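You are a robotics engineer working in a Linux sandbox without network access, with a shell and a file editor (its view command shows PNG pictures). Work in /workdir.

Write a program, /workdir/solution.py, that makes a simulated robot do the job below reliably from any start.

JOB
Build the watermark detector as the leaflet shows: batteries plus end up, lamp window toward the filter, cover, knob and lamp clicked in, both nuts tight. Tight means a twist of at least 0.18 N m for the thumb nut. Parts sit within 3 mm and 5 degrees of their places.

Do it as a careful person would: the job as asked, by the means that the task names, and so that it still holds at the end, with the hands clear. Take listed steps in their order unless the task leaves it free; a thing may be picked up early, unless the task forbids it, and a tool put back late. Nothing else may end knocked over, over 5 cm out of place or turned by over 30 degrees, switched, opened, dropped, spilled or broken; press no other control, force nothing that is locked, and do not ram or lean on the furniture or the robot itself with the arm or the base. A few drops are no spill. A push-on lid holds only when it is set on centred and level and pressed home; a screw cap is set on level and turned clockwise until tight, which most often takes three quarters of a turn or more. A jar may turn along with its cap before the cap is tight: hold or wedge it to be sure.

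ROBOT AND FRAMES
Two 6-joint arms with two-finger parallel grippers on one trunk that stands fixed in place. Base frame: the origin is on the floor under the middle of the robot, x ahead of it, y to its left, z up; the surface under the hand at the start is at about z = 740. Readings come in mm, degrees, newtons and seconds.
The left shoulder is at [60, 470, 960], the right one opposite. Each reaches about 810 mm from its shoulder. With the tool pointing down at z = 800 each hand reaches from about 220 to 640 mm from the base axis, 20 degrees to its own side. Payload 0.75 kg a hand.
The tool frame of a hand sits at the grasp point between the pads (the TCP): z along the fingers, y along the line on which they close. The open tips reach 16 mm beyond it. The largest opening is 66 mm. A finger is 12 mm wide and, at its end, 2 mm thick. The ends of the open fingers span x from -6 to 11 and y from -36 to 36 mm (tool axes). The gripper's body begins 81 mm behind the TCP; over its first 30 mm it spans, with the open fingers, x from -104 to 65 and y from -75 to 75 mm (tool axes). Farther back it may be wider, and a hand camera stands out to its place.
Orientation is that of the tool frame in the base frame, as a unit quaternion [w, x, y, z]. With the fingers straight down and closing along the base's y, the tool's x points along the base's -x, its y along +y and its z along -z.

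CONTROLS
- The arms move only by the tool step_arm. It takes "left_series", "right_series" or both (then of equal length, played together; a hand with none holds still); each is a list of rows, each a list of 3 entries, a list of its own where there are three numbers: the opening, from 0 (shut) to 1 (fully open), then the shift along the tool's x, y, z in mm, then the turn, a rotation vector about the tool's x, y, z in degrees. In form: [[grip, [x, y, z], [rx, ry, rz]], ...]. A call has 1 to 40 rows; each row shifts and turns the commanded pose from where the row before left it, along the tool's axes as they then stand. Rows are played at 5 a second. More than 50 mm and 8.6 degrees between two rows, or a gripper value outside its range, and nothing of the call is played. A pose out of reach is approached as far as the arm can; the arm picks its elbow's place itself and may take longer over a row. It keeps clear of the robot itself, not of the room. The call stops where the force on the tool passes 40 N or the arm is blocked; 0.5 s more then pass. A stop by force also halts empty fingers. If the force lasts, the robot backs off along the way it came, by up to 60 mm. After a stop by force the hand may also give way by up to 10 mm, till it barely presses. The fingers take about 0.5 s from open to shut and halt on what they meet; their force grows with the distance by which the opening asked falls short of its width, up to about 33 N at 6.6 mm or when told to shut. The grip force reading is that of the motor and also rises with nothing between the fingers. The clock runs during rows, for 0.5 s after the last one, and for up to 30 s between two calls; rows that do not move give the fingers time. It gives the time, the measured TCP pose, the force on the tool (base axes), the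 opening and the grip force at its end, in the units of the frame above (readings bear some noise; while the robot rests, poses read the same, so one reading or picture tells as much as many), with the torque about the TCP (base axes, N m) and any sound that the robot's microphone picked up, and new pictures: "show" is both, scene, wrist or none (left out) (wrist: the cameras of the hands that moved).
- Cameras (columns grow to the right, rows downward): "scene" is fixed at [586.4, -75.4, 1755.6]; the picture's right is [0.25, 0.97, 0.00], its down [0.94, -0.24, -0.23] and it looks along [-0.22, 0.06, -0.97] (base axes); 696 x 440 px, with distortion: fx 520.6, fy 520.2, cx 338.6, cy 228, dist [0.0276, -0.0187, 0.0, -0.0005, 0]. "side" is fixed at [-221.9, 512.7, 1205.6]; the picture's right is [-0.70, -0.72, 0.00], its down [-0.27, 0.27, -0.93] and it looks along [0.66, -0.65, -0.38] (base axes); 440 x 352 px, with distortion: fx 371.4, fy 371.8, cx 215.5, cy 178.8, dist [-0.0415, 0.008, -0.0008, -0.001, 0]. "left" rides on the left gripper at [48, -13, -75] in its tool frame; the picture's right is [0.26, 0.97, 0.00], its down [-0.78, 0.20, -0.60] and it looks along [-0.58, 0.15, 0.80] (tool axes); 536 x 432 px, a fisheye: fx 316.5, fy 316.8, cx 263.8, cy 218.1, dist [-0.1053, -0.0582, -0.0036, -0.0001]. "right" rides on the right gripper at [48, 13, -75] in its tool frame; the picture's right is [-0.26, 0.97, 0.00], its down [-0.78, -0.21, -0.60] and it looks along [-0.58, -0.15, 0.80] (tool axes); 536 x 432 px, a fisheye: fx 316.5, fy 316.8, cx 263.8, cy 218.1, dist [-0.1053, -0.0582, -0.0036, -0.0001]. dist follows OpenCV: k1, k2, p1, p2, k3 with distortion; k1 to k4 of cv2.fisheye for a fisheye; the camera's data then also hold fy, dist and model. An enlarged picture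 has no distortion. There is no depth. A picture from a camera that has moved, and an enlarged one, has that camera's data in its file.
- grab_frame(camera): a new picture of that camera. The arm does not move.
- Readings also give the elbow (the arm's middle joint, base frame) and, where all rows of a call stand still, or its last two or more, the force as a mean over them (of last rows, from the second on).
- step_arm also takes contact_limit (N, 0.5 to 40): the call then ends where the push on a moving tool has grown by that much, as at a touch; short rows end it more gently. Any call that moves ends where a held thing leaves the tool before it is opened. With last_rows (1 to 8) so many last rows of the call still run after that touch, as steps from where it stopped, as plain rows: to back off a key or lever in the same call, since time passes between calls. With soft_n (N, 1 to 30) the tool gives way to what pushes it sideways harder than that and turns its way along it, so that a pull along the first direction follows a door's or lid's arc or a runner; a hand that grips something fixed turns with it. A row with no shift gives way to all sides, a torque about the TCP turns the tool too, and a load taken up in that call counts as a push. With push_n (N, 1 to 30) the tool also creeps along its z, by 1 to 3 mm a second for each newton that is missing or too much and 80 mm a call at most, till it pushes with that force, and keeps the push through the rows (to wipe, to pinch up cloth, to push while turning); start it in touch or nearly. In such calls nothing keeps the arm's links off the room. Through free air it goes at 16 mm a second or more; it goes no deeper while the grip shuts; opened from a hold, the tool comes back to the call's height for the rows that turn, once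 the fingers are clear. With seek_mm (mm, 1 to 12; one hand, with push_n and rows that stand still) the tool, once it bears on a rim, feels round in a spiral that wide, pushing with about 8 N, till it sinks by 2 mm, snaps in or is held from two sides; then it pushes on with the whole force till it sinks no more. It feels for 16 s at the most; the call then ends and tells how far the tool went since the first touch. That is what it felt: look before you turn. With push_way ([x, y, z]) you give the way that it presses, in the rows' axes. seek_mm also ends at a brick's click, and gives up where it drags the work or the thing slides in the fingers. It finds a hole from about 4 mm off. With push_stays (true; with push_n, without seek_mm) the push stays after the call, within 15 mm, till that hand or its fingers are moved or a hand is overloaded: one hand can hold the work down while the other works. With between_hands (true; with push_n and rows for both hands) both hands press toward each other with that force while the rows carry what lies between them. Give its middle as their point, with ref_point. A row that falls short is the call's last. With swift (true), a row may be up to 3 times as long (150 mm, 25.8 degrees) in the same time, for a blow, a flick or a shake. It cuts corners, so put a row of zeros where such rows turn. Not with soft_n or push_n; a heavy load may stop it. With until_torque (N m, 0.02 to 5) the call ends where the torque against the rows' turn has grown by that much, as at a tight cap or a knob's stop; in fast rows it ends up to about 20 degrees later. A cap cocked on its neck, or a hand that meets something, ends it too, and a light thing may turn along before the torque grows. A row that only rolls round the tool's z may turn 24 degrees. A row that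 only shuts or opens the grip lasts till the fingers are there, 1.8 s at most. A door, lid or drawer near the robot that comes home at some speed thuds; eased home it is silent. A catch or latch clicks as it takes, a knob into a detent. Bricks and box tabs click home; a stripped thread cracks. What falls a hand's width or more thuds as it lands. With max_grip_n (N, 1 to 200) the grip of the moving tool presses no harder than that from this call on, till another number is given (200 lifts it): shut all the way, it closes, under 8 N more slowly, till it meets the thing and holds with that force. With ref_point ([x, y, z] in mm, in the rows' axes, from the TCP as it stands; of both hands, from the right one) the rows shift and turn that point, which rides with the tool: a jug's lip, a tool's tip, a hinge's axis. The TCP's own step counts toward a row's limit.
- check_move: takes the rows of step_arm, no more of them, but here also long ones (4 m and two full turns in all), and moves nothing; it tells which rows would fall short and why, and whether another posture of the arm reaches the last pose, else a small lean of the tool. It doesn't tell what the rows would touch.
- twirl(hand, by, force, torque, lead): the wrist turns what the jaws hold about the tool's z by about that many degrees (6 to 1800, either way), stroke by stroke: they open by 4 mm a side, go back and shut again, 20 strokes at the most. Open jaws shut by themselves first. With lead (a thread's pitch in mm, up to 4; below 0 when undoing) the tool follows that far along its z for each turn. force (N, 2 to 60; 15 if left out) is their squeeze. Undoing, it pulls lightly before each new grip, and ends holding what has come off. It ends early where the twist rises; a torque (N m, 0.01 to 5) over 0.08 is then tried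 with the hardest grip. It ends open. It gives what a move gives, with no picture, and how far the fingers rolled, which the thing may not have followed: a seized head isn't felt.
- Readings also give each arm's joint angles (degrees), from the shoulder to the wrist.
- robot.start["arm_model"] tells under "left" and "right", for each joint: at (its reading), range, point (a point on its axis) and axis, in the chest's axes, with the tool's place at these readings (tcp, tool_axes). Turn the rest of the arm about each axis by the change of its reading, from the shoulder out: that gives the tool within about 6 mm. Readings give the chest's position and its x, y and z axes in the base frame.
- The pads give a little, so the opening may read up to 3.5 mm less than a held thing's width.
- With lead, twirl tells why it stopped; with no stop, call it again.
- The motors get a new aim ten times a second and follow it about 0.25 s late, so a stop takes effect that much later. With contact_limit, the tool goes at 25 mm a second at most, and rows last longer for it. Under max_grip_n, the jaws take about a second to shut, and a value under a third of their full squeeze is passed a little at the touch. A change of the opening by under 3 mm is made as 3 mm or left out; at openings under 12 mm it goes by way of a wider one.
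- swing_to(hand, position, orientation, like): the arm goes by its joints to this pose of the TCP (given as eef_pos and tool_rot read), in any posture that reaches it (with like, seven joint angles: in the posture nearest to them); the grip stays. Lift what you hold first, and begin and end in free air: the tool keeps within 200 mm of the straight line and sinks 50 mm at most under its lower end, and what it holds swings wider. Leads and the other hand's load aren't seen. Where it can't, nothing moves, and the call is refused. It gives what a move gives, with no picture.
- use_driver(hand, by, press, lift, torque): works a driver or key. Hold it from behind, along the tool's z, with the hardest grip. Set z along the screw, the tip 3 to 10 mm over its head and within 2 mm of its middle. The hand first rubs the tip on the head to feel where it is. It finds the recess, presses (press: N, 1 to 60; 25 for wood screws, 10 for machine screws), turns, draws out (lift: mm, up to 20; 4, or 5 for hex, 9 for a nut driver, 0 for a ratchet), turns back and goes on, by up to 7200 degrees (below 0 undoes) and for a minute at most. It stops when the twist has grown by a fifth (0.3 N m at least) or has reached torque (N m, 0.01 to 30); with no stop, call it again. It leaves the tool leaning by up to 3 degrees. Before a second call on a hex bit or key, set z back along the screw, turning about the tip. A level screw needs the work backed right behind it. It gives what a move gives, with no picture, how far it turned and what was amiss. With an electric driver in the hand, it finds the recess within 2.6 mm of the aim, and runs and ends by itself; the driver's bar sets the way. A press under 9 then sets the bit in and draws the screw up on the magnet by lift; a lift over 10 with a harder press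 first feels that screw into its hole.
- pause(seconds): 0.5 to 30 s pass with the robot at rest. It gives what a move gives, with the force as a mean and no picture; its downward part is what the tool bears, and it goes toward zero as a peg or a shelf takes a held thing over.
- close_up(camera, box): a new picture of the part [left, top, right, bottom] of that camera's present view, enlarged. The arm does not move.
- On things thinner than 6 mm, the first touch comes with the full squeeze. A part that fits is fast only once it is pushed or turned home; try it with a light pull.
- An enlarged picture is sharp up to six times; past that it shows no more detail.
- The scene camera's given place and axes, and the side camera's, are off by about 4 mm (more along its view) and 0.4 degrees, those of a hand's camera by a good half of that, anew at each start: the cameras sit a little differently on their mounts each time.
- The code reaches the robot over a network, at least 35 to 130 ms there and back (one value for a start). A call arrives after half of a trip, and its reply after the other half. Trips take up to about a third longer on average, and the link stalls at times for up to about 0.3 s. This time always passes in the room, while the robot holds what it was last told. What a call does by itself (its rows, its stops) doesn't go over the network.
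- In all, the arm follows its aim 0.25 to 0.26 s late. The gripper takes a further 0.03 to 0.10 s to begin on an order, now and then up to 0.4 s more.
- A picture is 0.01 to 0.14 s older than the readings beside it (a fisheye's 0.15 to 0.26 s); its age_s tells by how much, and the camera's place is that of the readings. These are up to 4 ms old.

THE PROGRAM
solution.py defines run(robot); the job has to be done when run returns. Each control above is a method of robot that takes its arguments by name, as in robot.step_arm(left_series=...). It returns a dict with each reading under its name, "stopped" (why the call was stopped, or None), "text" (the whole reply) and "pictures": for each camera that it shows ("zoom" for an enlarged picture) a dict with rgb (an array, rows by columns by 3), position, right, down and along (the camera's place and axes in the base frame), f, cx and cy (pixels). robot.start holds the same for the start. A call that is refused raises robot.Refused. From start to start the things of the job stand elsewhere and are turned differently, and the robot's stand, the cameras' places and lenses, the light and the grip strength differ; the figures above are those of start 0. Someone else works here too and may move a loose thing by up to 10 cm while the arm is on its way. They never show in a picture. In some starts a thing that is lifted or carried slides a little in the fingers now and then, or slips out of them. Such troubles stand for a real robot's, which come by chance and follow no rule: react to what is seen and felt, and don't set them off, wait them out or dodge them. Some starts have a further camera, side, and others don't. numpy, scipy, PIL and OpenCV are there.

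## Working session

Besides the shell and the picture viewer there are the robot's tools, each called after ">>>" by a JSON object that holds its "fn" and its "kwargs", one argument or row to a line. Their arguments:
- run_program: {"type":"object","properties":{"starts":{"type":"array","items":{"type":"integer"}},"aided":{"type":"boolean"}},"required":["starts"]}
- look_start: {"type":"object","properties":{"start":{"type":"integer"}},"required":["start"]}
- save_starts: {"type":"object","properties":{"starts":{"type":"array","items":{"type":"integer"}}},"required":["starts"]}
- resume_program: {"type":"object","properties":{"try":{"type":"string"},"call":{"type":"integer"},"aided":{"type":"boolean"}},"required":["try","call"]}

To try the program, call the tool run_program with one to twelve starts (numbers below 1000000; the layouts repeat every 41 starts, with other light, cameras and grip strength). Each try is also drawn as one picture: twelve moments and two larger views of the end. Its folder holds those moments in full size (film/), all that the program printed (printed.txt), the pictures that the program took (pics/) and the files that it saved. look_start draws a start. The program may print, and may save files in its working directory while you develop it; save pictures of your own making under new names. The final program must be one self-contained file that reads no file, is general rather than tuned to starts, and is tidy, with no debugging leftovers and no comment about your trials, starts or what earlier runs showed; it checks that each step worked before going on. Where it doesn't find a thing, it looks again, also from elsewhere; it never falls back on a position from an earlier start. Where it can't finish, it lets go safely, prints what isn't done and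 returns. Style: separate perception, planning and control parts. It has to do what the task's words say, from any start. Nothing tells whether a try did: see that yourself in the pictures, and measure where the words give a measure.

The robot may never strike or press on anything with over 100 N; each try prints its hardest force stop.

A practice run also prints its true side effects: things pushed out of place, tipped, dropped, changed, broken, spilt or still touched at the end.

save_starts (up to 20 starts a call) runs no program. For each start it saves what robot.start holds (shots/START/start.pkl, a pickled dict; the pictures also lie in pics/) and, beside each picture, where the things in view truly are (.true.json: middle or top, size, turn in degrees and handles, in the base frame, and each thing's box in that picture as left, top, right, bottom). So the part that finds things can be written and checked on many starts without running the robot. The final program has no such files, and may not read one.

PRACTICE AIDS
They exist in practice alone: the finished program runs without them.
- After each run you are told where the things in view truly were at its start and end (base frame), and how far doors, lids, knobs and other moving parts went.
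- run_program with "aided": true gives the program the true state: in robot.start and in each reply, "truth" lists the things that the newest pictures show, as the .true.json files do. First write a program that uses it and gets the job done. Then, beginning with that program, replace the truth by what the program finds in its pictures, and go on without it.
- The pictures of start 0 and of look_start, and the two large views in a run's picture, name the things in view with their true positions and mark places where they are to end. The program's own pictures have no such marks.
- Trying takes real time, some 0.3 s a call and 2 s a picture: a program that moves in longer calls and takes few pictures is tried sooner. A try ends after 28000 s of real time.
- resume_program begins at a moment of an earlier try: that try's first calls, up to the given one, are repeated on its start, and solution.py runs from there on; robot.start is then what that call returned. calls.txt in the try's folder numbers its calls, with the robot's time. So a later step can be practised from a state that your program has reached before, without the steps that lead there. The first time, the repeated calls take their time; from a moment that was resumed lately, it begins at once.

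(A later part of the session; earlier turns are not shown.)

```bash
cd /workdir; cat src/f_planning.py
```

```text
# ======================================================================================
# Planning: free space, grasps, routes of the parts and paths of the arms
# ======================================================================================

PARKED = {"left": shift(75, 220, 985) @ turn(z=-86) @ turn(y=180),
          "right": shift(75, -220, 985) @ turn(z=86) @ turn(y=180)}
TRUNK_FRONT, TRUNK_TOP = 170.0, 840.0
CLUTTER_HEIGHT, CLEARANCE = 30.0, 16.0
PICK_ROOM, RELEASE_ROOM, NUT_OPENING = 14.0, 7.0, 40.0
NO_LOAD = np.zeros((0, 3))
EASY_REACH, UPRIGHT_REACH = 545.0, 575.0


def box_skin(low, high, spacing):
    """Points on the faces of a box."""
    points = lattice(*[np.linspace(a, b, 2 + int((b - a) / spacing)) for a, b in zip(low, high)])
    return points[((points == low) | (points == high)).any(axis=1)]


@functools.cache
def skin_of(kind):
    width, depth, height = kind.size
    return box_skin((-width / 2, -depth / 2, 0), (width / 2, depth / 2, height), 10)


def finger_skin():
    """Points on both fingers when they are shut."""
    points, (depths, *columns) = [], FINGER_SECTIONS.T
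    for z in np.linspace(TIP, -78, 20):
        spans = [np.interp(-z, -depths, column) for column in columns]
        corners = np.array([(x, y + 0.01, z) for x, y in rectangle(*spans)])
        for start, end in zip(corners, np.roll(corners, 1, axis=0)):
            count = 1 + int(np.linalg.norm(end - start) / 6)
            points += list(np.linspace(start, end, count, endpoint=False))
    return np.r_[points, np.array(points) * [1, -1, 1]]


FINGER_SKIN = finger_skin()
BODY_SKIN = np.r_[box_skin((-36, -75, -120), (36, 75, -81), 14),
                  box_skin((-112, -27, -150), (-36, 27, -92), 14),
                  box_skin((34, -28, -100), (65, 28, -66), 14),
                  box_skin((-36, -36, -235), (36, 36, -120), 25)]


def fingers_at(gap):
    return FINGER_SKIN + np.sign(FINGER_SKIN) * [0, gap / 2, 0]


def opening_for(width, room):
    return min(FULL_GAP, width + room)


def nut_grip(socket):
    """The pose of the tool, in the case's frame, in which it turns a nut."""
    return socket.at(socket.seat + 5 + TIP) @ turn(y=180)


def reach_of(side, points):
    return np.linalg.norm(points[..., :2] - SHOULDER[side][:2], axis=-1)


class Obstacles:
    """Maps of the height of all that is in the way: a tight one for fingers, and a wide one."""

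    def __init__(self, ground, placed):
        layers = []
        for kind, pose, margin in placed:
            blocks = [solid.corners for solid in kind.shape.solids]
            if kind is LEAFLET:
                blocks = [np.c_[rectangle(-220, 220, y, 193), np.full(4, (y + 5) * LEAFLET_SLOPE)]
                          for y in range(-4, 135, 5)]
            layers += [(apply(pose, block), margin) for block in blocks]
        self.tight = np.zeros_like(ground)
        for corners, margin in sorted(layers, key=lambda layer: layer[0][:, 2].max()):
            grown = (corners[:, None, :2] + ring(margin, 8)).reshape(-1, 2)
            fill(self.tight, grown, corners[:, 2].max() + margin)
        self.tight = np.maximum(self.tight, ground)
        self.wide = cv2.dilate(self.tight, np.ones((15, 15))) + 5

    def admits(self, tool, gap):
        """Whether the hand has room at a pose, and so on its way straight down to there."""
        fingers = apply(tool, fingers_at(gap))
        if (fingers[:, 2] < look_up(self.tight, fingers)).any():
            return False
        body = apply(tool, BODY_SKIN)
        return (body[:, 2] > look_up(self.wide, body)).all()

    def headroom(self, tool, gap, load):
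        """How far the hand and the points of its load are above everything."""
        points = apply(tool, np.r_[fingers_at(gap), BODY_SKIN, load])
        return (points[:, 2] - look_up(self.wide, points)).min()


@dataclass
class Grasp:
    """A pose of the tool in a thing's frame."""
    tool: np.ndarray
    width: float
    cost: float = 0.0


class Pick(NamedTuple):
    """A grasp by the hand of one side."""
    cost: float
    side: str
    grasp: Grasp


@dataclass
class Route:
    """The next pick of a part. It leads to its socket if `direct`, else to a place on the table."""
    part: Thing
    cost: float
    side: str
    grasp: Grasp
    direct: bool


def ranked(options):
    """Those of some picks or routes that are possible, the best first."""
    possible = [option for option in options if option and option.cost < np.inf]
    return sorted(possible, key=lambda option: option.cost)


@functools.cache
def grasps_of(kind, way=0, askew=False):
    """The ways to take a thing in one of its rests; askew ones meet it aslant, to reach farther."""
    rest = kind.rests()[way]
    length, depth, tall = abs(rest[:3, :3]) @ kind.size
    handles = [(0, 0, 0, depth), (0, 0, 90, length), *kind.handles * (way < 2)]
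    if kind.is_round and way < 2:
        handles = [(0, 0, yaw, length) for yaw in range(0, 180, 15)]
    height, widest = kind.grip_height, FULL_GAP - 8
    tilts = (0, 10, -10, 20, -20, 30, -30, 40, -40, 50) + (35, -35, 45, -45, 55, 60) * askew
    if way:
        height, widest = max(2.5, tall / 2 - 7), FULL_GAP - 1
        tilts = (0, 20, -20, -36, -40, -44, -48, 40, 44, 48, 52)
    cants = (0, 9, -9, 16, -16) if askew and tall > 25 else (0,)
    skews = (0, 9, -9, 18, -18) if askew and not kind.is_round else (0,)
    pad = PAD * [0.3 if kind is NUT else 1, 1, 1]
    grasps = []
    for handle, flip, tilt, cant, skew in itertools.product(handles, (0, 180), tilts, cants, skews):
        x, y, yaw, width = handle
        slant = abs(cant) + abs(skew)
        width += slant / 2
        if width < widest:
            tool = upright(x, y, yaw + flip + skew, 0) @ turn(x=cant) @ turn(y=180 - tilt)
            tool = tool @ shift(*-pad)
            tool[2, 3] += height - apply(tool, [(-0.8, 0, TIP), (9.2, 0, TIP)])[:, 2].min()
            cost = (tilt / 20) ** 2 + slant / 5 + np.hypot(x, y) / 15 + max(0, width - 48) / 6
            grasps.append(Grasp(inverse(rest) @ tool, width, cost))
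    return grasps


def landing_way(kind, grasp):
    """The most nearly upright rest in which a part can be set down from a grasp."""
    def merit(rest):
        down = -(rest @ grasp.tool)[2, 2]
        return down + (down > 0.43) * (2 + kind.uprightness(rest))

    return int(np.argmax([merit(rest) for rest in kind.rests()]))


@functools.cache
def righting_picks(kind, way):
    """The picks of a tumbled part after which it can be set down more nearly upright."""
    uprightness = [kind.uprightness(rest) for rest in kind.rests()]
    grasps = [grasp for grasp in grasps_of(kind, way)
              if uprightness[landing_way(kind, grasp)] > uprightness[way] + 0.5]
    return ranked(Pick(grasp.width / 30, side, grasp) for grasp in grasps for side in SIDES)


def strain(side, tool):
    """How awkward a pose is for an arm; infinite if it, or the air above it, is out of reach."""
    margin = min(joint_margin(side, tool), joint_margin(side, shift(z=45) @ tool))
    if margin < 3:
        return np.inf
    return (max(0, 14 - margin) / 8) ** 2 + (joint_angles(side, tool)[5] / 170) ** 4


def serving_cost(socket, point, parts):
    """The cost of having a socket at a point, for the better arm; parts are points, too."""
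    costs = [np.inf]
    for side in SIDES:
        if reach_of(side, point) <= UPRIGHT_REACH:
            stretch = max(0, reach_of(side, point) - EASY_REACH) / 30
            far = np.mean(reach_of(side, np.array(parts or [point])) > UPRIGHT_REACH + 25)
            costs.append(stretch**2 + far * (2 if socket.kind is FILTER else 1))
    return min(costs)


class Planner:
    """Plans the moves of one thing, or of an empty hand, in the scene as it stands."""

    def __init__(self, scene, moved=None):
        self.scene = scene
        self.placed = [(thing.kind, thing.pose(), 1.0 if scene.case in thing.chain() else 4.0)
                       for thing in scene.things if moved not in thing.chain()]
        self.obstacles = Obstacles(scene.ground, self.placed)

    def cost(self, side, tool, gap):
        """The strain of a tool pose; infinite if the hand has no room there."""
        cost = strain(side, tool)
        return cost if cost < np.inf and self.obstacles.admits(tool, gap) else np.inf

    def feasible(self, picks, pose):
        """Those of some picks that can be made on a thing at a pose, the best first."""
        costs = [self.cost(side, pose @ grasp.tool, opening_for(grasp.width, PICK_ROOM))
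                 for _, side, grasp in picks]
        return ranked(pick._replace(cost=pick.cost + cost / 2) for pick, cost in zip(picks, costs))

    def picks(self, kind, pose):
        """All the ways to take a thing, the best first; askew ones only for want of good ones."""
        for askew in (False, True):
            grasps = grasps_of(kind, kind.way_of(pose), askew)
            picks = [Pick(grasp.cost, side, grasp) for grasp in grasps for side in SIDES]
            picks = self.feasible(picks, pose)
            if picks and picks[0].cost < 4:
                break
        return picks

    def entry(self, side, grasp, socket, slack=0):
        """The cost of fitting a part held in a given way, and its seat in the case's frame."""
        steepest = np.radians({NUT: 3, FILTER: 34}.get(socket.kind, 24) + slack)
        if grasp.tool[2, 2] > -np.cos(steepest) or np.hypot(*apply(grasp.tool, PAD)[:2]) > 14:
            return np.inf, None
        case, gap = self.scene.case.pose(), opening_for(grasp.width, RELEASE_ROOM - slack)
        seats = socket.kind.twins(socket.at(socket.seat))
        costs = [self.cost(side, shift(z=slack) @ case @ seat @ grasp.tool, gap) for seat in seats]
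        seat, camera = seats[np.argmin(costs)], apply(grasp.tool, CAMERA_MOUNT[side][:3])
        seen_end_on = socket.kind is BATTERY and np.hypot(*camera[:2]) < 28
        over_studs = shift(z=STUD_TOP + 2 * CLEARANCE - socket.seat) @ case @ seat @ grasp.tool
        return min(costs) + 7 * seen_end_on + 4 * (joint_margin(side, over_studs) < 0), seat

    def fitting_picks(self, socket):
        """The ways to hold a part in which it can be fitted, the best first."""
        costs, picks = {}, []
        for grasp, side in itertools.product(grasps_of(socket.kind), SIDES):
            key = side, tuple(grasp.tool[2].round(3)) if socket.kind.is_round else id(grasp)
            if key not in costs:
                costs[key] = 2 * grasp.cost + self.entry(side, grasp, socket)[0]
            picks.append(Pick(costs[key], side, grasp))
        return ranked(picks)

    def free_places(self, kind, side, farthest, takers, shunned):
        """(cost, point) for the best places on the table for a part that is to be taken again."""
        bare = (self.scene.watched > 0) & (self.obstacles.tight[::CELL, ::CELL] <= TABLE)
        if shunned is not None:
            bare &= shunned == 0
        room = cv2.distanceTransform(bare.astype(np.uint8), cv2.DIST_L2, 5)[::6, ::6] * CELL
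        spare = room - min(kind.radius, 45)
        places, spare = np.argwhere(spare > 8) * 6 * CELL + MAP_CORNER, spare[spare > 8]
        reach = reach_of(side, places)
        onward = np.min([reach_of(taker, places) for taker in takers], axis=0)
        costs = sum(excess.clip(0) / 30
                    for excess in (onward - 490, 340 - onward, reach - farthest + 70))
        costs += (40 - spare).clip(0) / 10
        costs += np.linalg.norm(places - self.scene.case.pose()[:2, 3], axis=1) / 300
        costs[(reach > farthest) | (onward > UPRIGHT_REACH + 50)] = np.inf
        return [(costs[k], places[k]) for k in np.argsort(costs)[:120]]

    def retake_cost(self, picks, pose):
        """How much dearer than the best of some picks is the best that can be made at a pose."""
        if not picks:
            return 0.0
        feasible = self.feasible(picks[:48], pose)
        return feasible[0].cost - picks[0].cost if feasible else np.inf

    def set_down(self, kind, side, grasp, fitting, shunned=None):
        """A pose on the table from which a held part can be righted or fitted; else None."""
        way = landing_way(kind, grasp)
        if way == 1 and kind.plain:
            way, grasp = 0, Grasp(kind.rests()[1] @ grasp.tool, grasp.width)
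        rest, retakes = kind.rests()[way], righting_picks(kind, way) or fitting
        takers, gap = {pick.side for pick in retakes} or {side}, opening_for(grasp.width, PICK_ROOM)
        farthest = UPRIGHT_REACH + 10 + HAND * np.sin(np.radians(lean_of(rest @ grasp.tool)))
        hover = shift(z=5 - min(0, apply(rest @ grasp.tool, FINGER_SKIN)[:, 2].min()))
        least, best = np.inf, None
        for place_cost, place in self.free_places(kind, side, farthest, takers, shunned):
            if place_cost + 1 >= least:
                break
            poses = [upright(*place, yaw, TABLE) @ rest for yaw in range(0, 360, 15)]
            costs = [place_cost + self.cost(side, hover @ pose @ grasp.tool, gap) for pose in poses]
            for k in np.argsort(costs)[:1 if kind.is_round and way < 2 else 12]:
                if costs[k] < least:
                    cost = costs[k] + self.retake_cost(retakes, poses[k])
                    if cost < least:
                        least, best = cost, poses[k]
        return best

    def route(self, part, socket=None, shunned=None):
        """The best next pick of a part that is to go into a socket or out of an area; else None."""
        kind, pose = part.kind, part.pose()
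        way, fitting = kind.way_of(pose), self.fitting_picks(socket) if socket else []
        picks = [] if way else self.feasible(fitting, pose)
        direct = Route(part, *picks[0], direct=True) if picks else None
        if direct and (direct.cost < fitting[0].cost + 4 or kind is FILTER):
            return direct
        tried = set()
        picks = self.feasible(righting_picks(kind, way), pose) + self.picks(kind, pose)
        for cost, side, grasp in picks:
            attitude = tuple((pose @ grasp.tool)[2].round(2))
            key = side, grasp.width, attitude, landing_way(kind, grasp)
            if key not in tried and len(tried) < 40:
                if self.set_down(kind, side, grasp, fitting, shunned) is not None:
                    return Route(part, cost + 10, side, grasp, direct=False)
                tried.add(key)
        return direct

    def viewpoint(self, point, bearing, distances):
        """A side and a tool pose from which that camera sees a point along a bearing; else None."""
        least, best = np.inf, None
        options = itertools.product(SIDES, (0, 25, -25, 50, -50), (0, 18, -15), distances)
        for side, swerve, tilt, distance in options:
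            tool = turn(z=bearing + 180 + swerve) @ turn(y=180 + tilt)
            tool[:3, 3] = point - apply(tool @ pose_of(CAMERA_MOUNT[side]), [0, 0, distance])
            cost = strain(side, tool) + (swerve / 40) ** 2 + (tilt / 20) ** 2 + distance / 100
            if cost < least and self.obstacles.headroom(tool, FULL_GAP, NO_LOAD) > 12:
                least, best = cost, (side, tool)
        return best

    def search_points(self):
        """Points of the table to look at for a missing part, the likeliest first."""
        grid = lattice((300, 430, 560), range(-420, 421, 140), [TABLE])
        grid = grid[look_up(self.scene.table, grid, CELL) > 0]
        grid = grid[np.argsort(np.linalg.norm(grid - self.scene.search_centre(), axis=1))]
        return grid if self.scene.lost_at is None else grid[:8]

    def stroke(self, side, socket):
        """The cost for an arm to turn a nut, its tool's pose, and the rolls it has room for."""
        q = joint_angles(side, self.scene.case.pose() @ nut_grip(socket))[:5]
        rolls, longest, free = range(-150, 151, 30), [], []
        for roll in rolls:
            has_room = self.cost(side, tool_pose(side, [*q, roll]), NUT_OPENING) < np.inf
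            free = free + [roll] if has_room else []
            longest = max(longest, free, key=len)
        if len(longest) < 3:
            return np.inf, None, None
        cost = strain(side, tool_pose(side, [*q, 0])) + (len(rolls) - len(longest)) / 3
        return cost, tool_pose(side, [*q, longest[0]]), (longest[0], longest[-1])

    def swept_by(self, step):
        """The cells of the table over which the case passes on a step."""
        outline = centred(CASE.size[0] + 30, CASE.size[1] + 30)
        corners = apply(self.scene.case.pose(), np.c_[outline, np.zeros(4)])
        return fill(np.zeros_like(self.scene.table), np.r_[corners, corners + [*step, 0]], 1, CELL)

    def station(self, sockets):
        """The case's step to where the arms reach some sockets, and the parts in its way."""
        scene, pose, loose = self.scene, self.scene.case.pose(), self.scene.loose_parts()
        fixed = [place for place in self.placed if place[0] in (LEAFLET, STAND)]
        barred = Obstacles(scene.ground, fixed).tight[::CELL, ::CELL] > TABLE
        barred = (barred | (scene.watched == 0)) & (self.swept_by((0, 0)) == 0)
        needs = [(socket, apply(pose, [socket.x, socket.y, 0]),
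                  [part.middle() for part in loose if part.kind is socket.kind])
                 for socket in sockets]

        def cost_of(step):
            length = np.hypot(*step)
            return (length > 0) + length / 50 + 2 * (length > 42) + sum(
                serving_cost(socket, point + [*step, 0], parts) for socket, point, parts in needs)

        steps = itertools.product(range(-210, 61, 10), range(-210, 211, 10))
        least, best = np.inf, (None, [])
        for cost, step in sorted((cost_of(step), step) for step in steps):
            if cost >= least:
                break
            swept = self.swept_by(step) * any(step)
            in_way = [part for part in loose
                      if look_up(swept, apply(part.pose(), skin_of(part.kind)), CELL).any()]
            if cost + 1.5 * len(in_way) < least and not (barred & (swept > 0)).any():
                least, best = cost + 1.5 * len(in_way), (np.array(step, float), in_way)
        return best

    def path(self, side, start, end, gap, load):
        """Tool poses that lead from one pose to another, over all between them; else None."""
        def headroom(pose):
            return self.obstacles.headroom(pose, gap, load)

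        lifted = [shift(z=np.clip(CLEARANCE - headroom(pose), 0, 130)) @ pose
                  for pose in (start, end)]
        heights = range(780 if len(load) else 840, 1060, 15)
        for height, retreat in sorted(itertools.product(heights, (0, 20, 50, 110)), key=sum):
            ends = []
            for pose in lifted:
                is_far = reach_of(side, pose[:3, 3]) > 450
                inward = unit(SHOULDER[side][:2] - pose[:2, 3]) * retreat * is_far
                ends.append(shift(*inward, max(0, height - pose[2, 3])) @ pose)
            if min(joint_margin(side, pose) for pose in ends) > 0:
                stops = [joint_angles(side, pose) for pose in (lifted[0], *ends, lifted[1])]
                if all(headroom(tool_pose(side, q)) > CLEARANCE - 4 for q in in_steps(stops, 2)):
                    return [lifted[0], *ends, lifted[1], end]
        return None
```

```bash
cd /workdir; cat src/g_control.py
```

```text
# ======================================================================================
# Control: one soft arm with friction in its joints
# ======================================================================================

FRICTION = np.array([0.13, 0.44, 0.0, 0.14, 0.27, 0.25])
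FRICTION_BY_LOAD = np.array([0.0, 0.97, 0.75, 0.0, 0.0, 0.0])
DROOP = np.array([0.0, 0.24, 0.0, 0.0, -0.05, 0.0])
DROOP_BY_LOAD = np.array([0.0, -2.06, -0.62, -1.5, -1.5, 0.0])
STIFFNESS = np.array([2.7, 4.0, 3.7, 1.5, 2.5, 1.0])
SHOULDER_ONLY, ROLL_ONLY = np.eye(6)[[1, 5]]
JOINT_SIGNS = {"left": np.array([-1, 1, 1, -1, 1, -1]), "right": np.ones(6)}
ROW_SHIFT, ROW_TURN, MOST_ROWS = 44.0, 8.0, 40
LEAST_ELBOW = 22.0


class Stopped(Trouble):
    """The robot ended a move early."""


def joint_readings(side, reply):
    """An arm's joint angles, made finer by its pose reading."""
    rough = np.delete(reply[f"{side}_joint angles"], 2) * JOINT_SIGNS[side]
    pose, axes = tool_pose(side, rough), Rotation.from_quat(np.roll(reply[f"{side}_tool_rot"], -1))
    twist = (axes * Rotation.from_matrix(pose[:3, :3].T)).as_rotvec(degrees=True)
    miss = np.r_[reply[f"{side}_eef_pos"] - pose[:3, 3], twist]
    weights = np.repeat([0.6, 0.9], 3)
    rates = jacobian(side, rough) * weights[:, None]
    return rough + np.linalg.solve(rates.T @ rates + np.eye(6), rates.T @ (miss * weights))


def within_limits(command):
    """A command that the joints can follow. The elbow stays bent, as a straight arm sways."""
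    lack = max(0, LEAST_ELBOW - command[2], 2 * (command[1] - JOINT_HIGH[1] + 0.4))
    command = command + lack * np.array([0, -0.5, 1, 0, -0.5, 0])
    return command.clip(JOINT_LOW + [1, 1, 0, 1, -5, 1], JOINT_HIGH - 0.4)


def rows_needed(side, first, second):
    """How many rows, at the least, it takes from one set of joint angles to another."""
    step = six_of(inverse(tool_pose(side, first)) @ tool_pose(side, second))
    return max(np.linalg.norm(step[:3]) / ROW_SHIFT, np.linalg.norm(step[3:]) / ROW_TURN)


class Arm:
    """Moves a hand to true poses. Each joint's command leads its aim by its droop and friction."""

    def __init__(self, robot, hand):
        self.robot, self.hand, self.side = robot, hand, hand.side
        self.opening, self.parked, self.clicks = FULL_GAP, False, 0
        self.sag = {-1: 0.0, 0: 0.0, 1: 0.0}
        self.take(robot.start)
        self.lose_command()

    def take(self, reply):
        self.reply, self.readings = reply, joint_readings(self.side, reply)
        self.gap = reply[f"{self.side}_finger_gap"]
        self.clicks += sum(line.startswith("heard") and ("snap" in line or "click" in line)
                           for line in reply["text"].splitlines())
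        self.hand.joints.read(self.readings)
        self.hand.shape = fingers_shape(self.gap)

    def lose_command(self):
        """After a stop, the robot's command is only known to lie near the readings."""
        self.command, self.heading, self.adrift = self.readings, np.zeros(6), True

    def lifts(self):
        """How far the hand rises for a degree of each joint."""
        return jacobian(self.side, self.readings)[2]

    def command_for(self, readings):
        """The command under which the joints, headed as they are, come to rest at some readings."""
        loads = -jacobian(self.side, readings)[2] / 10
        lag = DROOP + DROOP_BY_LOAD * loads + self.heading * (FRICTION + FRICTION_BY_LOAD * loads)
        return readings + lag + SHOULDER_ONLY * self.sag[self.heading[1]]

    def excess(self):
        """How far the command lies beyond what it takes to keep the joints where they are."""
        return self.command - self.command_for(self.readings)

    def send(self, steps, **options):
        rows = [[self.opening / FULL_GAP, step[:3].tolist(), step[3:].tolist()] for step in steps]
        self.parked = False
        for first in range(0, len(rows), MOST_ROWS):
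            series = {f"{self.side}_series": rows[first:first + MOST_ROWS]}
            self.take(self.robot.step_arm(**series, **options))
            if self.reply["stopped"]:
                self.lose_command()
                raise Stopped(self.reply["stopped"])

    def play(self, commands):
        """Sends joint commands as rows of tool steps."""
        steps = []
        for command in map(within_limits, commands):
            count = 2 + int(rows_needed(self.side, self.command, command))
            poses = [tool_pose(self.side, q) for q in np.linspace(self.command, command, count)]
            steps += [six_of(inverse(a) @ b) for a, b in itertools.pairwise(poses)]
            self.command = command
        self.send(steps)

    def ease_to(self, command):
        self.play(np.linspace(self.command, command, 5)[1:])

    def steer(self, aims):
        """Takes the joints through a series of readings."""
        commands, anchor = [self.command], self.readings
        for aim in aims:
            moves = abs(aim - anchor) > 0.02
            self.heading = np.where(moves, np.sign(aim - anchor), self.heading)
            anchor = np.where(moves, aim, anchor)
            commands.append(np.where(moves, self.command_for(aim), commands[-1]))
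        self.play(commands[1:] + commands[-1:])

    def move(self, poses, pace):
        """Goes through true tool poses, gently at both ends of the way."""
        stops = in_steps([self.readings] + [self.hand.readings_for(pose) for pose in poses], 4)
        lengths = [rows_needed(self.side, a, b) + 1e-9 for a, b in itertools.pairwise(stops)]
        marks = np.cumsum([0, *np.maximum(lengths, abs(np.diff(stops[:, 2])) / ROW_TURN)])
        rows = np.arange(np.ceil(marks[-1] / pace + min(3.0, 8 * marks[-1])))
        speeds = np.minimum(np.minimum(rows, rows[::-1]) + 0.6, 3)
        progress = np.cumsum(speeds) / speeds.sum() * marks[-1]
        self.steer(np.array([np.interp(progress, marks, joint) for joint in stops.T]).T)

    def learn_sag(self):
        """After a move through free air, corrects the shoulder's lag by the height missed."""
        miss = self.lifts() @ self.excess() / self.lifts()[1]
        self.sag[self.heading[1]] += 0.3 * np.clip(miss, -0.5, 0.5)

    def glide(self, pose, pace=0.3):
        """Goes to a true tool pose along a straight line."""
        start = self.hand.pose()
        step = six_of(inverse(start) @ pose)
        shares = np.linspace(0, 1, 2 + int(np.linalg.norm(step) / 10))[1:]
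        self.move([start @ pose_of(share * step) for share in shares], pace)

    def height(self):
        return self.hand.pose()[2, 3]

    def rise(self, height):
        self.glide(shift(z=height) @ self.hand.pose())

    def rates_at(self, frame):
        """How a frame that rides on the hand shifts and turns for a degree of each joint."""
        rates = jacobian(self.side, self.hand.joints.angles())
        rates[:3] += np.cross(np.radians(rates[3:].T), (frame.pose() - self.hand.pose())[:3, 3]).T
        return rates

    def miss(self, frame, goal):
        """How a frame on the hand would miss a goal in x, y and yaw if the shoulder lowered it."""
        arc, way = self.rates_at(frame)[:3, 1], (goal - frame.pose())[:3, 3]
        return np.r_[way[:2] - arc[:2] * way[2] / arc[2], six_of(goal @ inverse(frame.pose()))[5]]

    def trim(self, frame, goal, shift_allowed, turn_allowed, tries):
        """Takes out a small miss with the wrist's joints, which stick the least."""
        allowed = np.array([[shift_allowed], [shift_allowed], [turn_allowed]])
        for _ in range(tries):
            miss = self.miss(frame, goal)
            if np.hypot(*miss[:2]) < shift_allowed and abs(miss[2]) < turn_allowed:
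                break
            rates = self.rates_at(frame)[[0, 1, 5], 3:]
            step = np.r_[0, 0, 0, np.linalg.solve(rates, miss).clip(-3, 3)]
            step[3:] *= np.linalg.norm(rates * step[3:] / allowed, axis=0) > 0.55
            heading = np.where(step != 0, np.sign(step), self.heading)
            onward, self.heading = heading == self.heading, heading
            wanted, least = self.command_for(self.readings + step), self.command + 0.5 * step
            too_short = onward & ((wanted - least) * heading < 0)
            self.play([np.where((step == 0) | too_short, least, wanted)])

    def dip(self, depth, insist=True):
        """Lowers the hand by its shoulder; if it insists, on top of any push. Returns how far."""
        before = self.height()
        if depth > 0.3:
            push = max(0, self.excess()[1]) if insist and self.heading[1] > 0 else 0
            self.steer([self.readings + SHOULDER_ONLY * (push - depth / self.lifts()[1])])
        return before - self.height()

    def rub(self, frame, goal, past):
        """Slides a held part that bears on a rim toward a goal, aiming past it for the friction."""
        miss = self.miss(frame, goal)
        miss[:2] += past * unit(miss[:2])
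        rates = self.rates_at(frame)[[0, 1, 5], 3:]
        step = np.r_[0, 0, 0, np.linalg.solve(rates, miss).clip(-2, 2)]
        moves = abs(step) > [1, 1, 1, 0.12, 0.12, 0.4]
        self.heading = np.where(moves, np.sign(step), self.heading)
        wanted = self.command_for(self.readings) + step + 0.1 * self.heading
        self.ease_to(np.where(moves, wanted, self.command))

    def press(self, force):
        """Pushes straight down on what the hand bears on."""
        self.heading = np.sign(-self.lifts()) * [0, 1, 1, 0, 0, 0]
        torques = -force * np.degrees(self.lifts()) / 1000
        self.ease_to(self.command_for(self.readings) + torques / STIFFNESS)

    def relax(self):
        """Takes the strain off the joints where they stand."""
        self.heading = np.zeros(6)
        self.play([self.command_for(self.readings)])

    def roll(self, angle, pace, torque=None):
        """Rolls the hand by `pace` degrees a row. Returns how far, and whether it met a torque."""
        count, start = int(np.ceil(abs(angle) / pace)), self.readings[5]
        options = {"until_torque": torque} if torque else {}
        self.command = self.command + ROLL_ONLY * angle
        try:
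            self.send([ROLL_ONLY * angle / count for _ in range(count)], **options)
        except Stopped as stop:
            if "torque" not in str(stop):
                raise
            self.relax()
            return self.readings[5] - start, True
        return self.readings[5] - start, False

    def feel_twist(self):
        """Rolls the hand on a little, and returns the torque that then resists it."""
        self.roll(5, 2.5)
        return -tool_pose(self.side, self.readings)[:3, 2] @ self.reply[f"{self.side}_ft_torque"]

    def set_fingers(self, opening):
        self.opening = float(opening)
        self.play([self.command] * 2)

    def swing(self, pose):
        """Goes to a pose of the readings by the robot's joint move, which resets its command."""
        angles = joint_angles(self.side, pose)
        orientation = np.roll(Rotation.from_matrix(pose[:3, :3]).as_quat(), 1)
        like = np.insert(angles * JOINT_SIGNS[self.side], 2, 0.0)
        self.take(self.robot.swing_to(hand=self.side, position=pose[:3, 3].tolist(),
                                      orientation=orientation.tolist(), like=like.tolist()))
        self.command, self.heading, self.adrift = angles, np.zeros(6), False

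    def picture(self):
        """A picture from the hand's camera, which lags, once the arm has come to rest."""
        self.take(self.robot.pause(seconds=0.5))
        return self.robot.grab_frame(camera=self.side)["pictures"][self.side]
```

```bash
cd /workdir; cat src/h_skills.py
```

```text
# ======================================================================================
# Control: what the hands can do under the eyes of their cameras
# ======================================================================================

SNUG_TORQUE, LEAST_TORQUE, TIGHT_TORQUE = 0.15, 0.2, 0.25
CLICK_FORCES = (8, 14, 20, 24)
CALIBRATION_POSTURES = ((440, 960, 15, 0), (510, 910, 0, 50), (510, 910, 0, -50))


class Hands:
    """The skills of the two arms. One arm works at a time, while the other is parked."""

    def __init__(self, robot, scene, eyes):
        self.scene, self.tracker, self.eyes = scene, scene.tracker, eyes
        self.arms = {side: Arm(robot, hand) for side, hand in self.tracker.hands.items()}

    # Looking

    def look(self, arm, focus=None):
        return self.eyes.look(arm.hand, arm.picture(), focus)

    def watch(self, arm, thing, shift_allowed=25, turn_allowed=30):
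        """Looks at a thing that has to be about where it was. Returns all things seen."""
        before = thing.pose()
        seen = self.look(arm, thing)
        if thing not in seen and thing in self.scene.loose_parts():
            self.scene.lose(thing)
        change = six_of(inverse(before) @ thing.pose())
        turned = np.linalg.norm(change[3:5] if thing.kind.is_round else change[3:])
        if thing not in seen or np.linalg.norm(change[:3]) > shift_allowed or turned > turn_allowed:
            raise Trouble(f"the {thing.kind.name} is not where it was")
        return seen

    def peer(self, point, bearing, distances=(180, 240)):
        """Takes a hand's camera to see a point from about a bearing. Returns the arm, or None."""
        viewpoint = Planner(self.scene).viewpoint(point, bearing, distances)
        if viewpoint is None:
            return None
        side, tool = viewpoint
        self.arms[side].opening = FULL_GAP
        self.travel(self.arms[side], tool)
        return self.arms[side]

    def inspect(self, thing, bearing):
        """Looks at a thing from a bearing. Returns whether it was seen."""
        arm = self.peer(thing.middle(), bearing)
        return arm is not None and thing in self.look(arm, thing)

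    def seek(self, point, bearing, thorough):
        """Looks round a point for any parts that are missing; for a thorough look, from near."""
        distances = (190, 250) if thorough else (250,)
        if self.scene.missing_kinds() and (arm := self.peer(point, bearing, distances)):
            self.eyes.seek(arm.hand, arm.picture(), point, thorough)

    def refit(self, part):
        """Finds a part anew from near."""
        point = part.middle()
        if arm := self.peer(point, 180):
            self.tracker.remove(part)
            self.eyes.seek(arm.hand, arm.picture(), point, thorough=True)

    def mind_table(self):
        """Keeps away from wherever a loose thing may have been moved meanwhile."""
        for thing in self.eyes.glance():
            if thing is self.scene.case:
                raise Trouble("the case has been moved")
            self.scene.doubt(thing)

    def calibrate(self, arm):
        """Looks at the kit in a few postures, from which the tracker learns the arm's errors."""
        toward = self.scene.case.pose()[:2, 3] - SHOULDER[arm.side][:2]
        bearing = np.degrees(np.arctan2(toward[1], toward[0]))
        for radius, height, tilt, roll in CALIBRATION_POSTURES:
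            place = SHOULDER[arm.side][:2] + unit(toward) * min(radius, np.hypot(*toward))
            self.travel(arm, upright(*place, bearing + roll, height) @ turn(y=180 - tilt))
            self.look(arm)

    # Moving

    def travel(self, arm, goal):
        """Takes a hand that is in free air to a pose, over all that stands between."""
        for other in self.arms.values():
            if other is not arm:
                self.park(other)
        if arm.adrift:
            arm.swing(tool_pose(arm.side, arm.command))
        part, gap = self.held(arm), max(arm.gap, arm.opening)
        load = apply(part.local, skin_of(part.kind)) if part else NO_LOAD
        path = Planner(self.scene, part).path(arm.side, arm.hand.pose(), goal, gap, load)
        if path is None:
            raise Trouble(f"the {arm.side} arm has no free path")
        arm.move(path, 0.55 if part else 0.8)
        arm.learn_sag()

    def park(self, arm):
        if not arm.parked:
            self.travel(arm, PARKED[arm.side])
            arm.parked = arm.adrift = True

    def fold_up(self):
        """Takes both arms from their start to where they leave the table in view."""
        for side, arm in self.arms.items():
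            arm.swing(PARKED[side])
            arm.parked = True

    def reach(self, arm, goal, slack):
        """Brings an open hand that is near a pose right there, but for some slack in its height."""
        stalls = 0
        for _ in range(6):
            if arm.height() < goal[2, 3] - slack - 0.5:
                arm.glide(shift(z=5) @ goal)
            arm.trim(arm.hand, goal, 0.8, 1.5, tries=4)
            height = arm.height() - goal[2, 3]
            if height < slack or stalls == 2:
                break
            stalls = stalls + 1 if arm.dip(height) < 0.5 else 0
        if arm.height() > goal[2, 3] + 4:
            raise Trouble("the fingers bear on something")

    # Taking and setting down

    def held(self, arm):
        return next((thing for thing in self.scene.things if thing.parent is arm.hand), None)

    def grasp_on(self, arm):
        return Grasp(inverse(self.held(arm).local), arm.gap + 1)

    def grip(self, arm, thing, grasp):
        """Closes a hand on a thing."""
        def above(height):
            return shift(z=height) @ thing.pose() @ grasp.tool

        clear = max(12.0, thing.top() + 4 - apply(above(0), [0, 0, TIP])[2])
        is_low = min(thing.kind.size) < 20 and thing.kind is not FILTER
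        arm.opening = opening_for(grasp.width, PICK_ROOM)
        self.travel(arm, above(clear + 22))
        self.watch(arm, thing, 10, 12)
        arm.glide(above(clear))
        arm.trim(arm.hand, above(clear), (arm.opening - grasp.width) / 4, 2.5, tries=5)
        arm.glide(above(2))
        self.look(arm, thing)
        self.reach(arm, above(0), 1.5 if is_low else 2.5)
        arm.set_fingers(0)
        if not max(2, grasp.width - 18) < arm.gap < grasp.width + 4:
            raise Trouble(f"the fingers missed the {thing.kind.name}")

    def take(self, route):
        """Grips and lifts a part, which rides on the hand from then on. Returns the arm."""
        arm = self.arms[route.side]
        self.grip(arm, route.part, route.grasp)
        self.tracker.attach(route.part, arm.hand, [1.0, 1.0, 0.5, 1.5, 1.5, 2.0])
        arm.rise(30)
        self.watch(arm, route.part)
        self.mind_table()
        return arm

    def lower(self, arm, goal):
        """Lowers a held part straight toward a goal, till it bears on something."""
        part = self.held(arm)
        while (height := part.pose()[2, 3] - goal[2, 3]) > 3:
            step = min(height, 14)
            arm.glide(shift(z=height - step) @ goal @ inverse(part.local), 0.2)
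            if part.pose()[2, 3] - goal[2, 3] > height - 0.4 * step:
                break
        for _ in range(5):
            if arm.dip(4) < 1.0:
                break

    def release(self, arm, parent, room):
        """Lets go of a part that now rests on the table (no parent) or on the case."""
        part = self.held(arm)
        self.tracker.attach(part, parent, in_space(1, 1.5))
        arm.relax()
        arm.set_fingers(opening_for(arm.gap + 1, room))
        arm.rise(part.top() + TIP + 18 - arm.height())

    def set_down(self, arm, socket=None, shunned=None):
        """Puts a held part on the table, within reach for a socket or out of a shunned area."""
        part = self.held(arm)
        if part.kind.plain and landing_way(part.kind, self.grasp_on(arm)) == 1:
            part.local = part.local @ part.kind.rests()[1]
        planner = Planner(self.scene, part)
        for fitting in (planner.fitting_picks(socket) if socket else [], []):
            goal = planner.set_down(part.kind, arm.side, self.grasp_on(arm), fitting, shunned)
            if goal is not None:
                break
        else:
            self.let_down(arm)
            raise Trouble(f"there is no room for the {part.kind.name}")
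        self.travel(arm, shift(z=20) @ goal @ inverse(part.local))
        self.look(arm, part)
        self.lower(arm, goal)
        self.release(arm, None, PICK_ROOM)
        self.tracker.attach(part, None, on_table(2, 2), shift(*(part.pose() - goal)[:2, 3]) @ goal)
        self.watch(arm, part)

    def let_down(self, arm):
        """Lets go of a held part on whatever is right below it."""
        part = self.held(arm)
        self.lower(arm, shift(z=TABLE - part.middle()[2]) @ part.pose())
        self.release(arm, None, PICK_ROOM)
        self.scene.lose(part)

    def slide_case(self, step):
        """Draws the case over the table by one of its brackets."""
        case = self.scene.case
        picks = Planner(self.scene).picks(CASE, case.pose())
        picks = Planner(self.scene, case).feasible(picks, shift(*step) @ case.pose())
        if not picks:
            raise Trouble("the case cannot be moved within reach")
        arm, grasp = self.arms[picks[0].side], picks[0].grasp
        self.grip(arm, case, grasp)
        self.mind_table()
        if self.scene.stale:
            raise Trouble("something may lie in the case's way")
        start = arm.hand.pose()
        arm.glide(shift(*(step + 6 * unit(step))) @ start, 0.15)
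        arm.relax()
        moved = shift(*(arm.hand.pose() - start)[:2, 3])
        self.tracker.attach(case, None, on_table(4, 3), moved @ case.pose())
        arm.set_fingers(opening_for(grasp.width, PICK_ROOM))
        arm.rise(95)
        self.watch(arm, case)

    # Fitting

    def enter(self, arm, socket, seat):
        """Brings a held part's foot into the mouth of its socket."""
        def mouth(height=0.0):
            return self.scene.case.pose() @ shift(z=socket.mouth - socket.seat + height) @ seat

        part = self.held(arm)
        depth, leeway = (2.2, 2.5) if socket.mouth - socket.seat > 4 else (0.0, 0.9)
        self.travel(arm, mouth(20) @ inverse(part.local))
        for _ in range(4):
            if self.scene.case not in self.watch(arm, part):
                self.mind_table()
            arm.glide(mouth(6) @ inverse(part.local))
            self.watch(arm, part)
            arm.trim(part, mouth(), 0.4, 10 if part.kind.is_round else 0.4, tries=8)
            for rubs in range(4):
                height = (part.pose() - mouth())[2, 3]
                arm.dip(height + 5, insist=height > 2)
                self.watch(arm, part)
                miss = (part.pose() - mouth())[:3, 3]
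                if miss[2] < -depth and np.hypot(*miss[:2]) < leeway:
                    return
                arm.rub(part, mouth(), 0.5 + rubs)
            arm.glide(mouth(16) @ inverse(part.local))
        raise Trouble(f"the {part.kind.name} does not go in")

    def push_home(self, arm, socket, seat):
        """Takes a held part from the mouth of its socket to its seat, and through its click."""
        part, case = self.held(arm), self.scene.case
        for tries in range(7):
            self.lower(arm, case.pose() @ seat)
            for force in CLICK_FORCES:
                if socket.clicks and not arm.clicks:
                    arm.press(force)
            arm.relax()
            self.watch(arm, part)
            is_home = arm.clicks > 0 if socket.clicks else self.scene.is_seated(part, seat)
            if is_home:
                return
            if socket.clicks or tries % 3 == 2:
                arm.rise(4)
            above = case.pose() @ seat
            above[2, 3] = part.pose()[2, 3]
            arm.rub(part, above, 0.7 if tries % 3 == 1 else 0.3)
            arm.dip(5)
        raise Trouble(f"the {part.kind.name} does not go home")

    def go_to_nut(self, socket):
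        """Sets an open hand round the nut on a stud. Returns the arm and its span of rolls."""
        planner = Planner(self.scene)
        strokes = {arm: planner.stroke(side, socket) for side, arm in self.arms.items()}
        arm = min(strokes, key=lambda arm: strokes[arm][0] + arm.parked)
        cost, tool, span = strokes[arm]
        if cost == np.inf:
            raise Trouble("no hand can turn the nut")
        arm.opening = NUT_OPENING
        tool = inverse(self.scene.case.pose()) @ tool
        self.travel(arm, shift(z=36) @ self.scene.case.pose() @ tool)
        self.watch(arm, self.scene.case)
        arm.glide(shift(z=2) @ self.scene.case.pose() @ tool)
        return arm, span

    def grip_nut(self, arm, nut, socket):
        self.look(arm, nut)
        goal = arm.hand.pose()
        goal[:3, 3] = (self.scene.case.pose() @ nut_grip(socket))[:3, 3]
        self.reach(arm, goal, 2.5)
        arm.relax()
        arm.set_fingers(0)
        if abs(arm.gap - NUT.size[0]) > 5:
            raise Trouble("the fingers missed the nut")

    def turn_nut(self, nut, socket, angle):
        """Turns a nut clockwise by an angle, or till it is snug. Returns whether it is."""
        arm, span = self.go_to_nut(socket)
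        (start, end), torque = (span, SNUG_TORQUE) if angle > 0 else (span[::-1], None)
        turned, snug = 0.0, False
        for _ in range(45):
            self.grip_nut(arm, nut, socket)
            rolled, snug = arm.roll(min(angle - turned, end - arm.command[5], key=abs), 15, torque)
            turned += rolled
            nut.local = shift(z=-THREAD_PITCH * rolled / 360) @ nut.local
            arm.set_fingers(NUT_OPENING)
            if snug or abs(turned) > abs(angle) - 15:
                break
            arm.roll(start - arm.command[5], 23)
        arm.rise(36)
        self.look(arm, nut)
        return snug

    def draw_tight(self, nut, socket):
        """Turns a snug nut on till it is tight. Returns its twist, less the wrist's friction."""
        arm, (start, end) = self.go_to_nut(socket)
        for _ in range(4):
            last_two, friction = (0.0, 0.0), max(0.0, arm.feel_twist())
            self.grip_nut(arm, nut, socket)
            while min(last_two) < TIGHT_TORQUE and arm.command[5] < min(end, start + 150):
                last_two = last_two[1], arm.feel_twist() - friction
            arm.set_fingers(NUT_OPENING)
            if min(last_two) >= TIGHT_TORQUE:
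                break
            arm.roll(start - arm.command[5], 23)
        arm.rise(36)
        return min(last_two)
```

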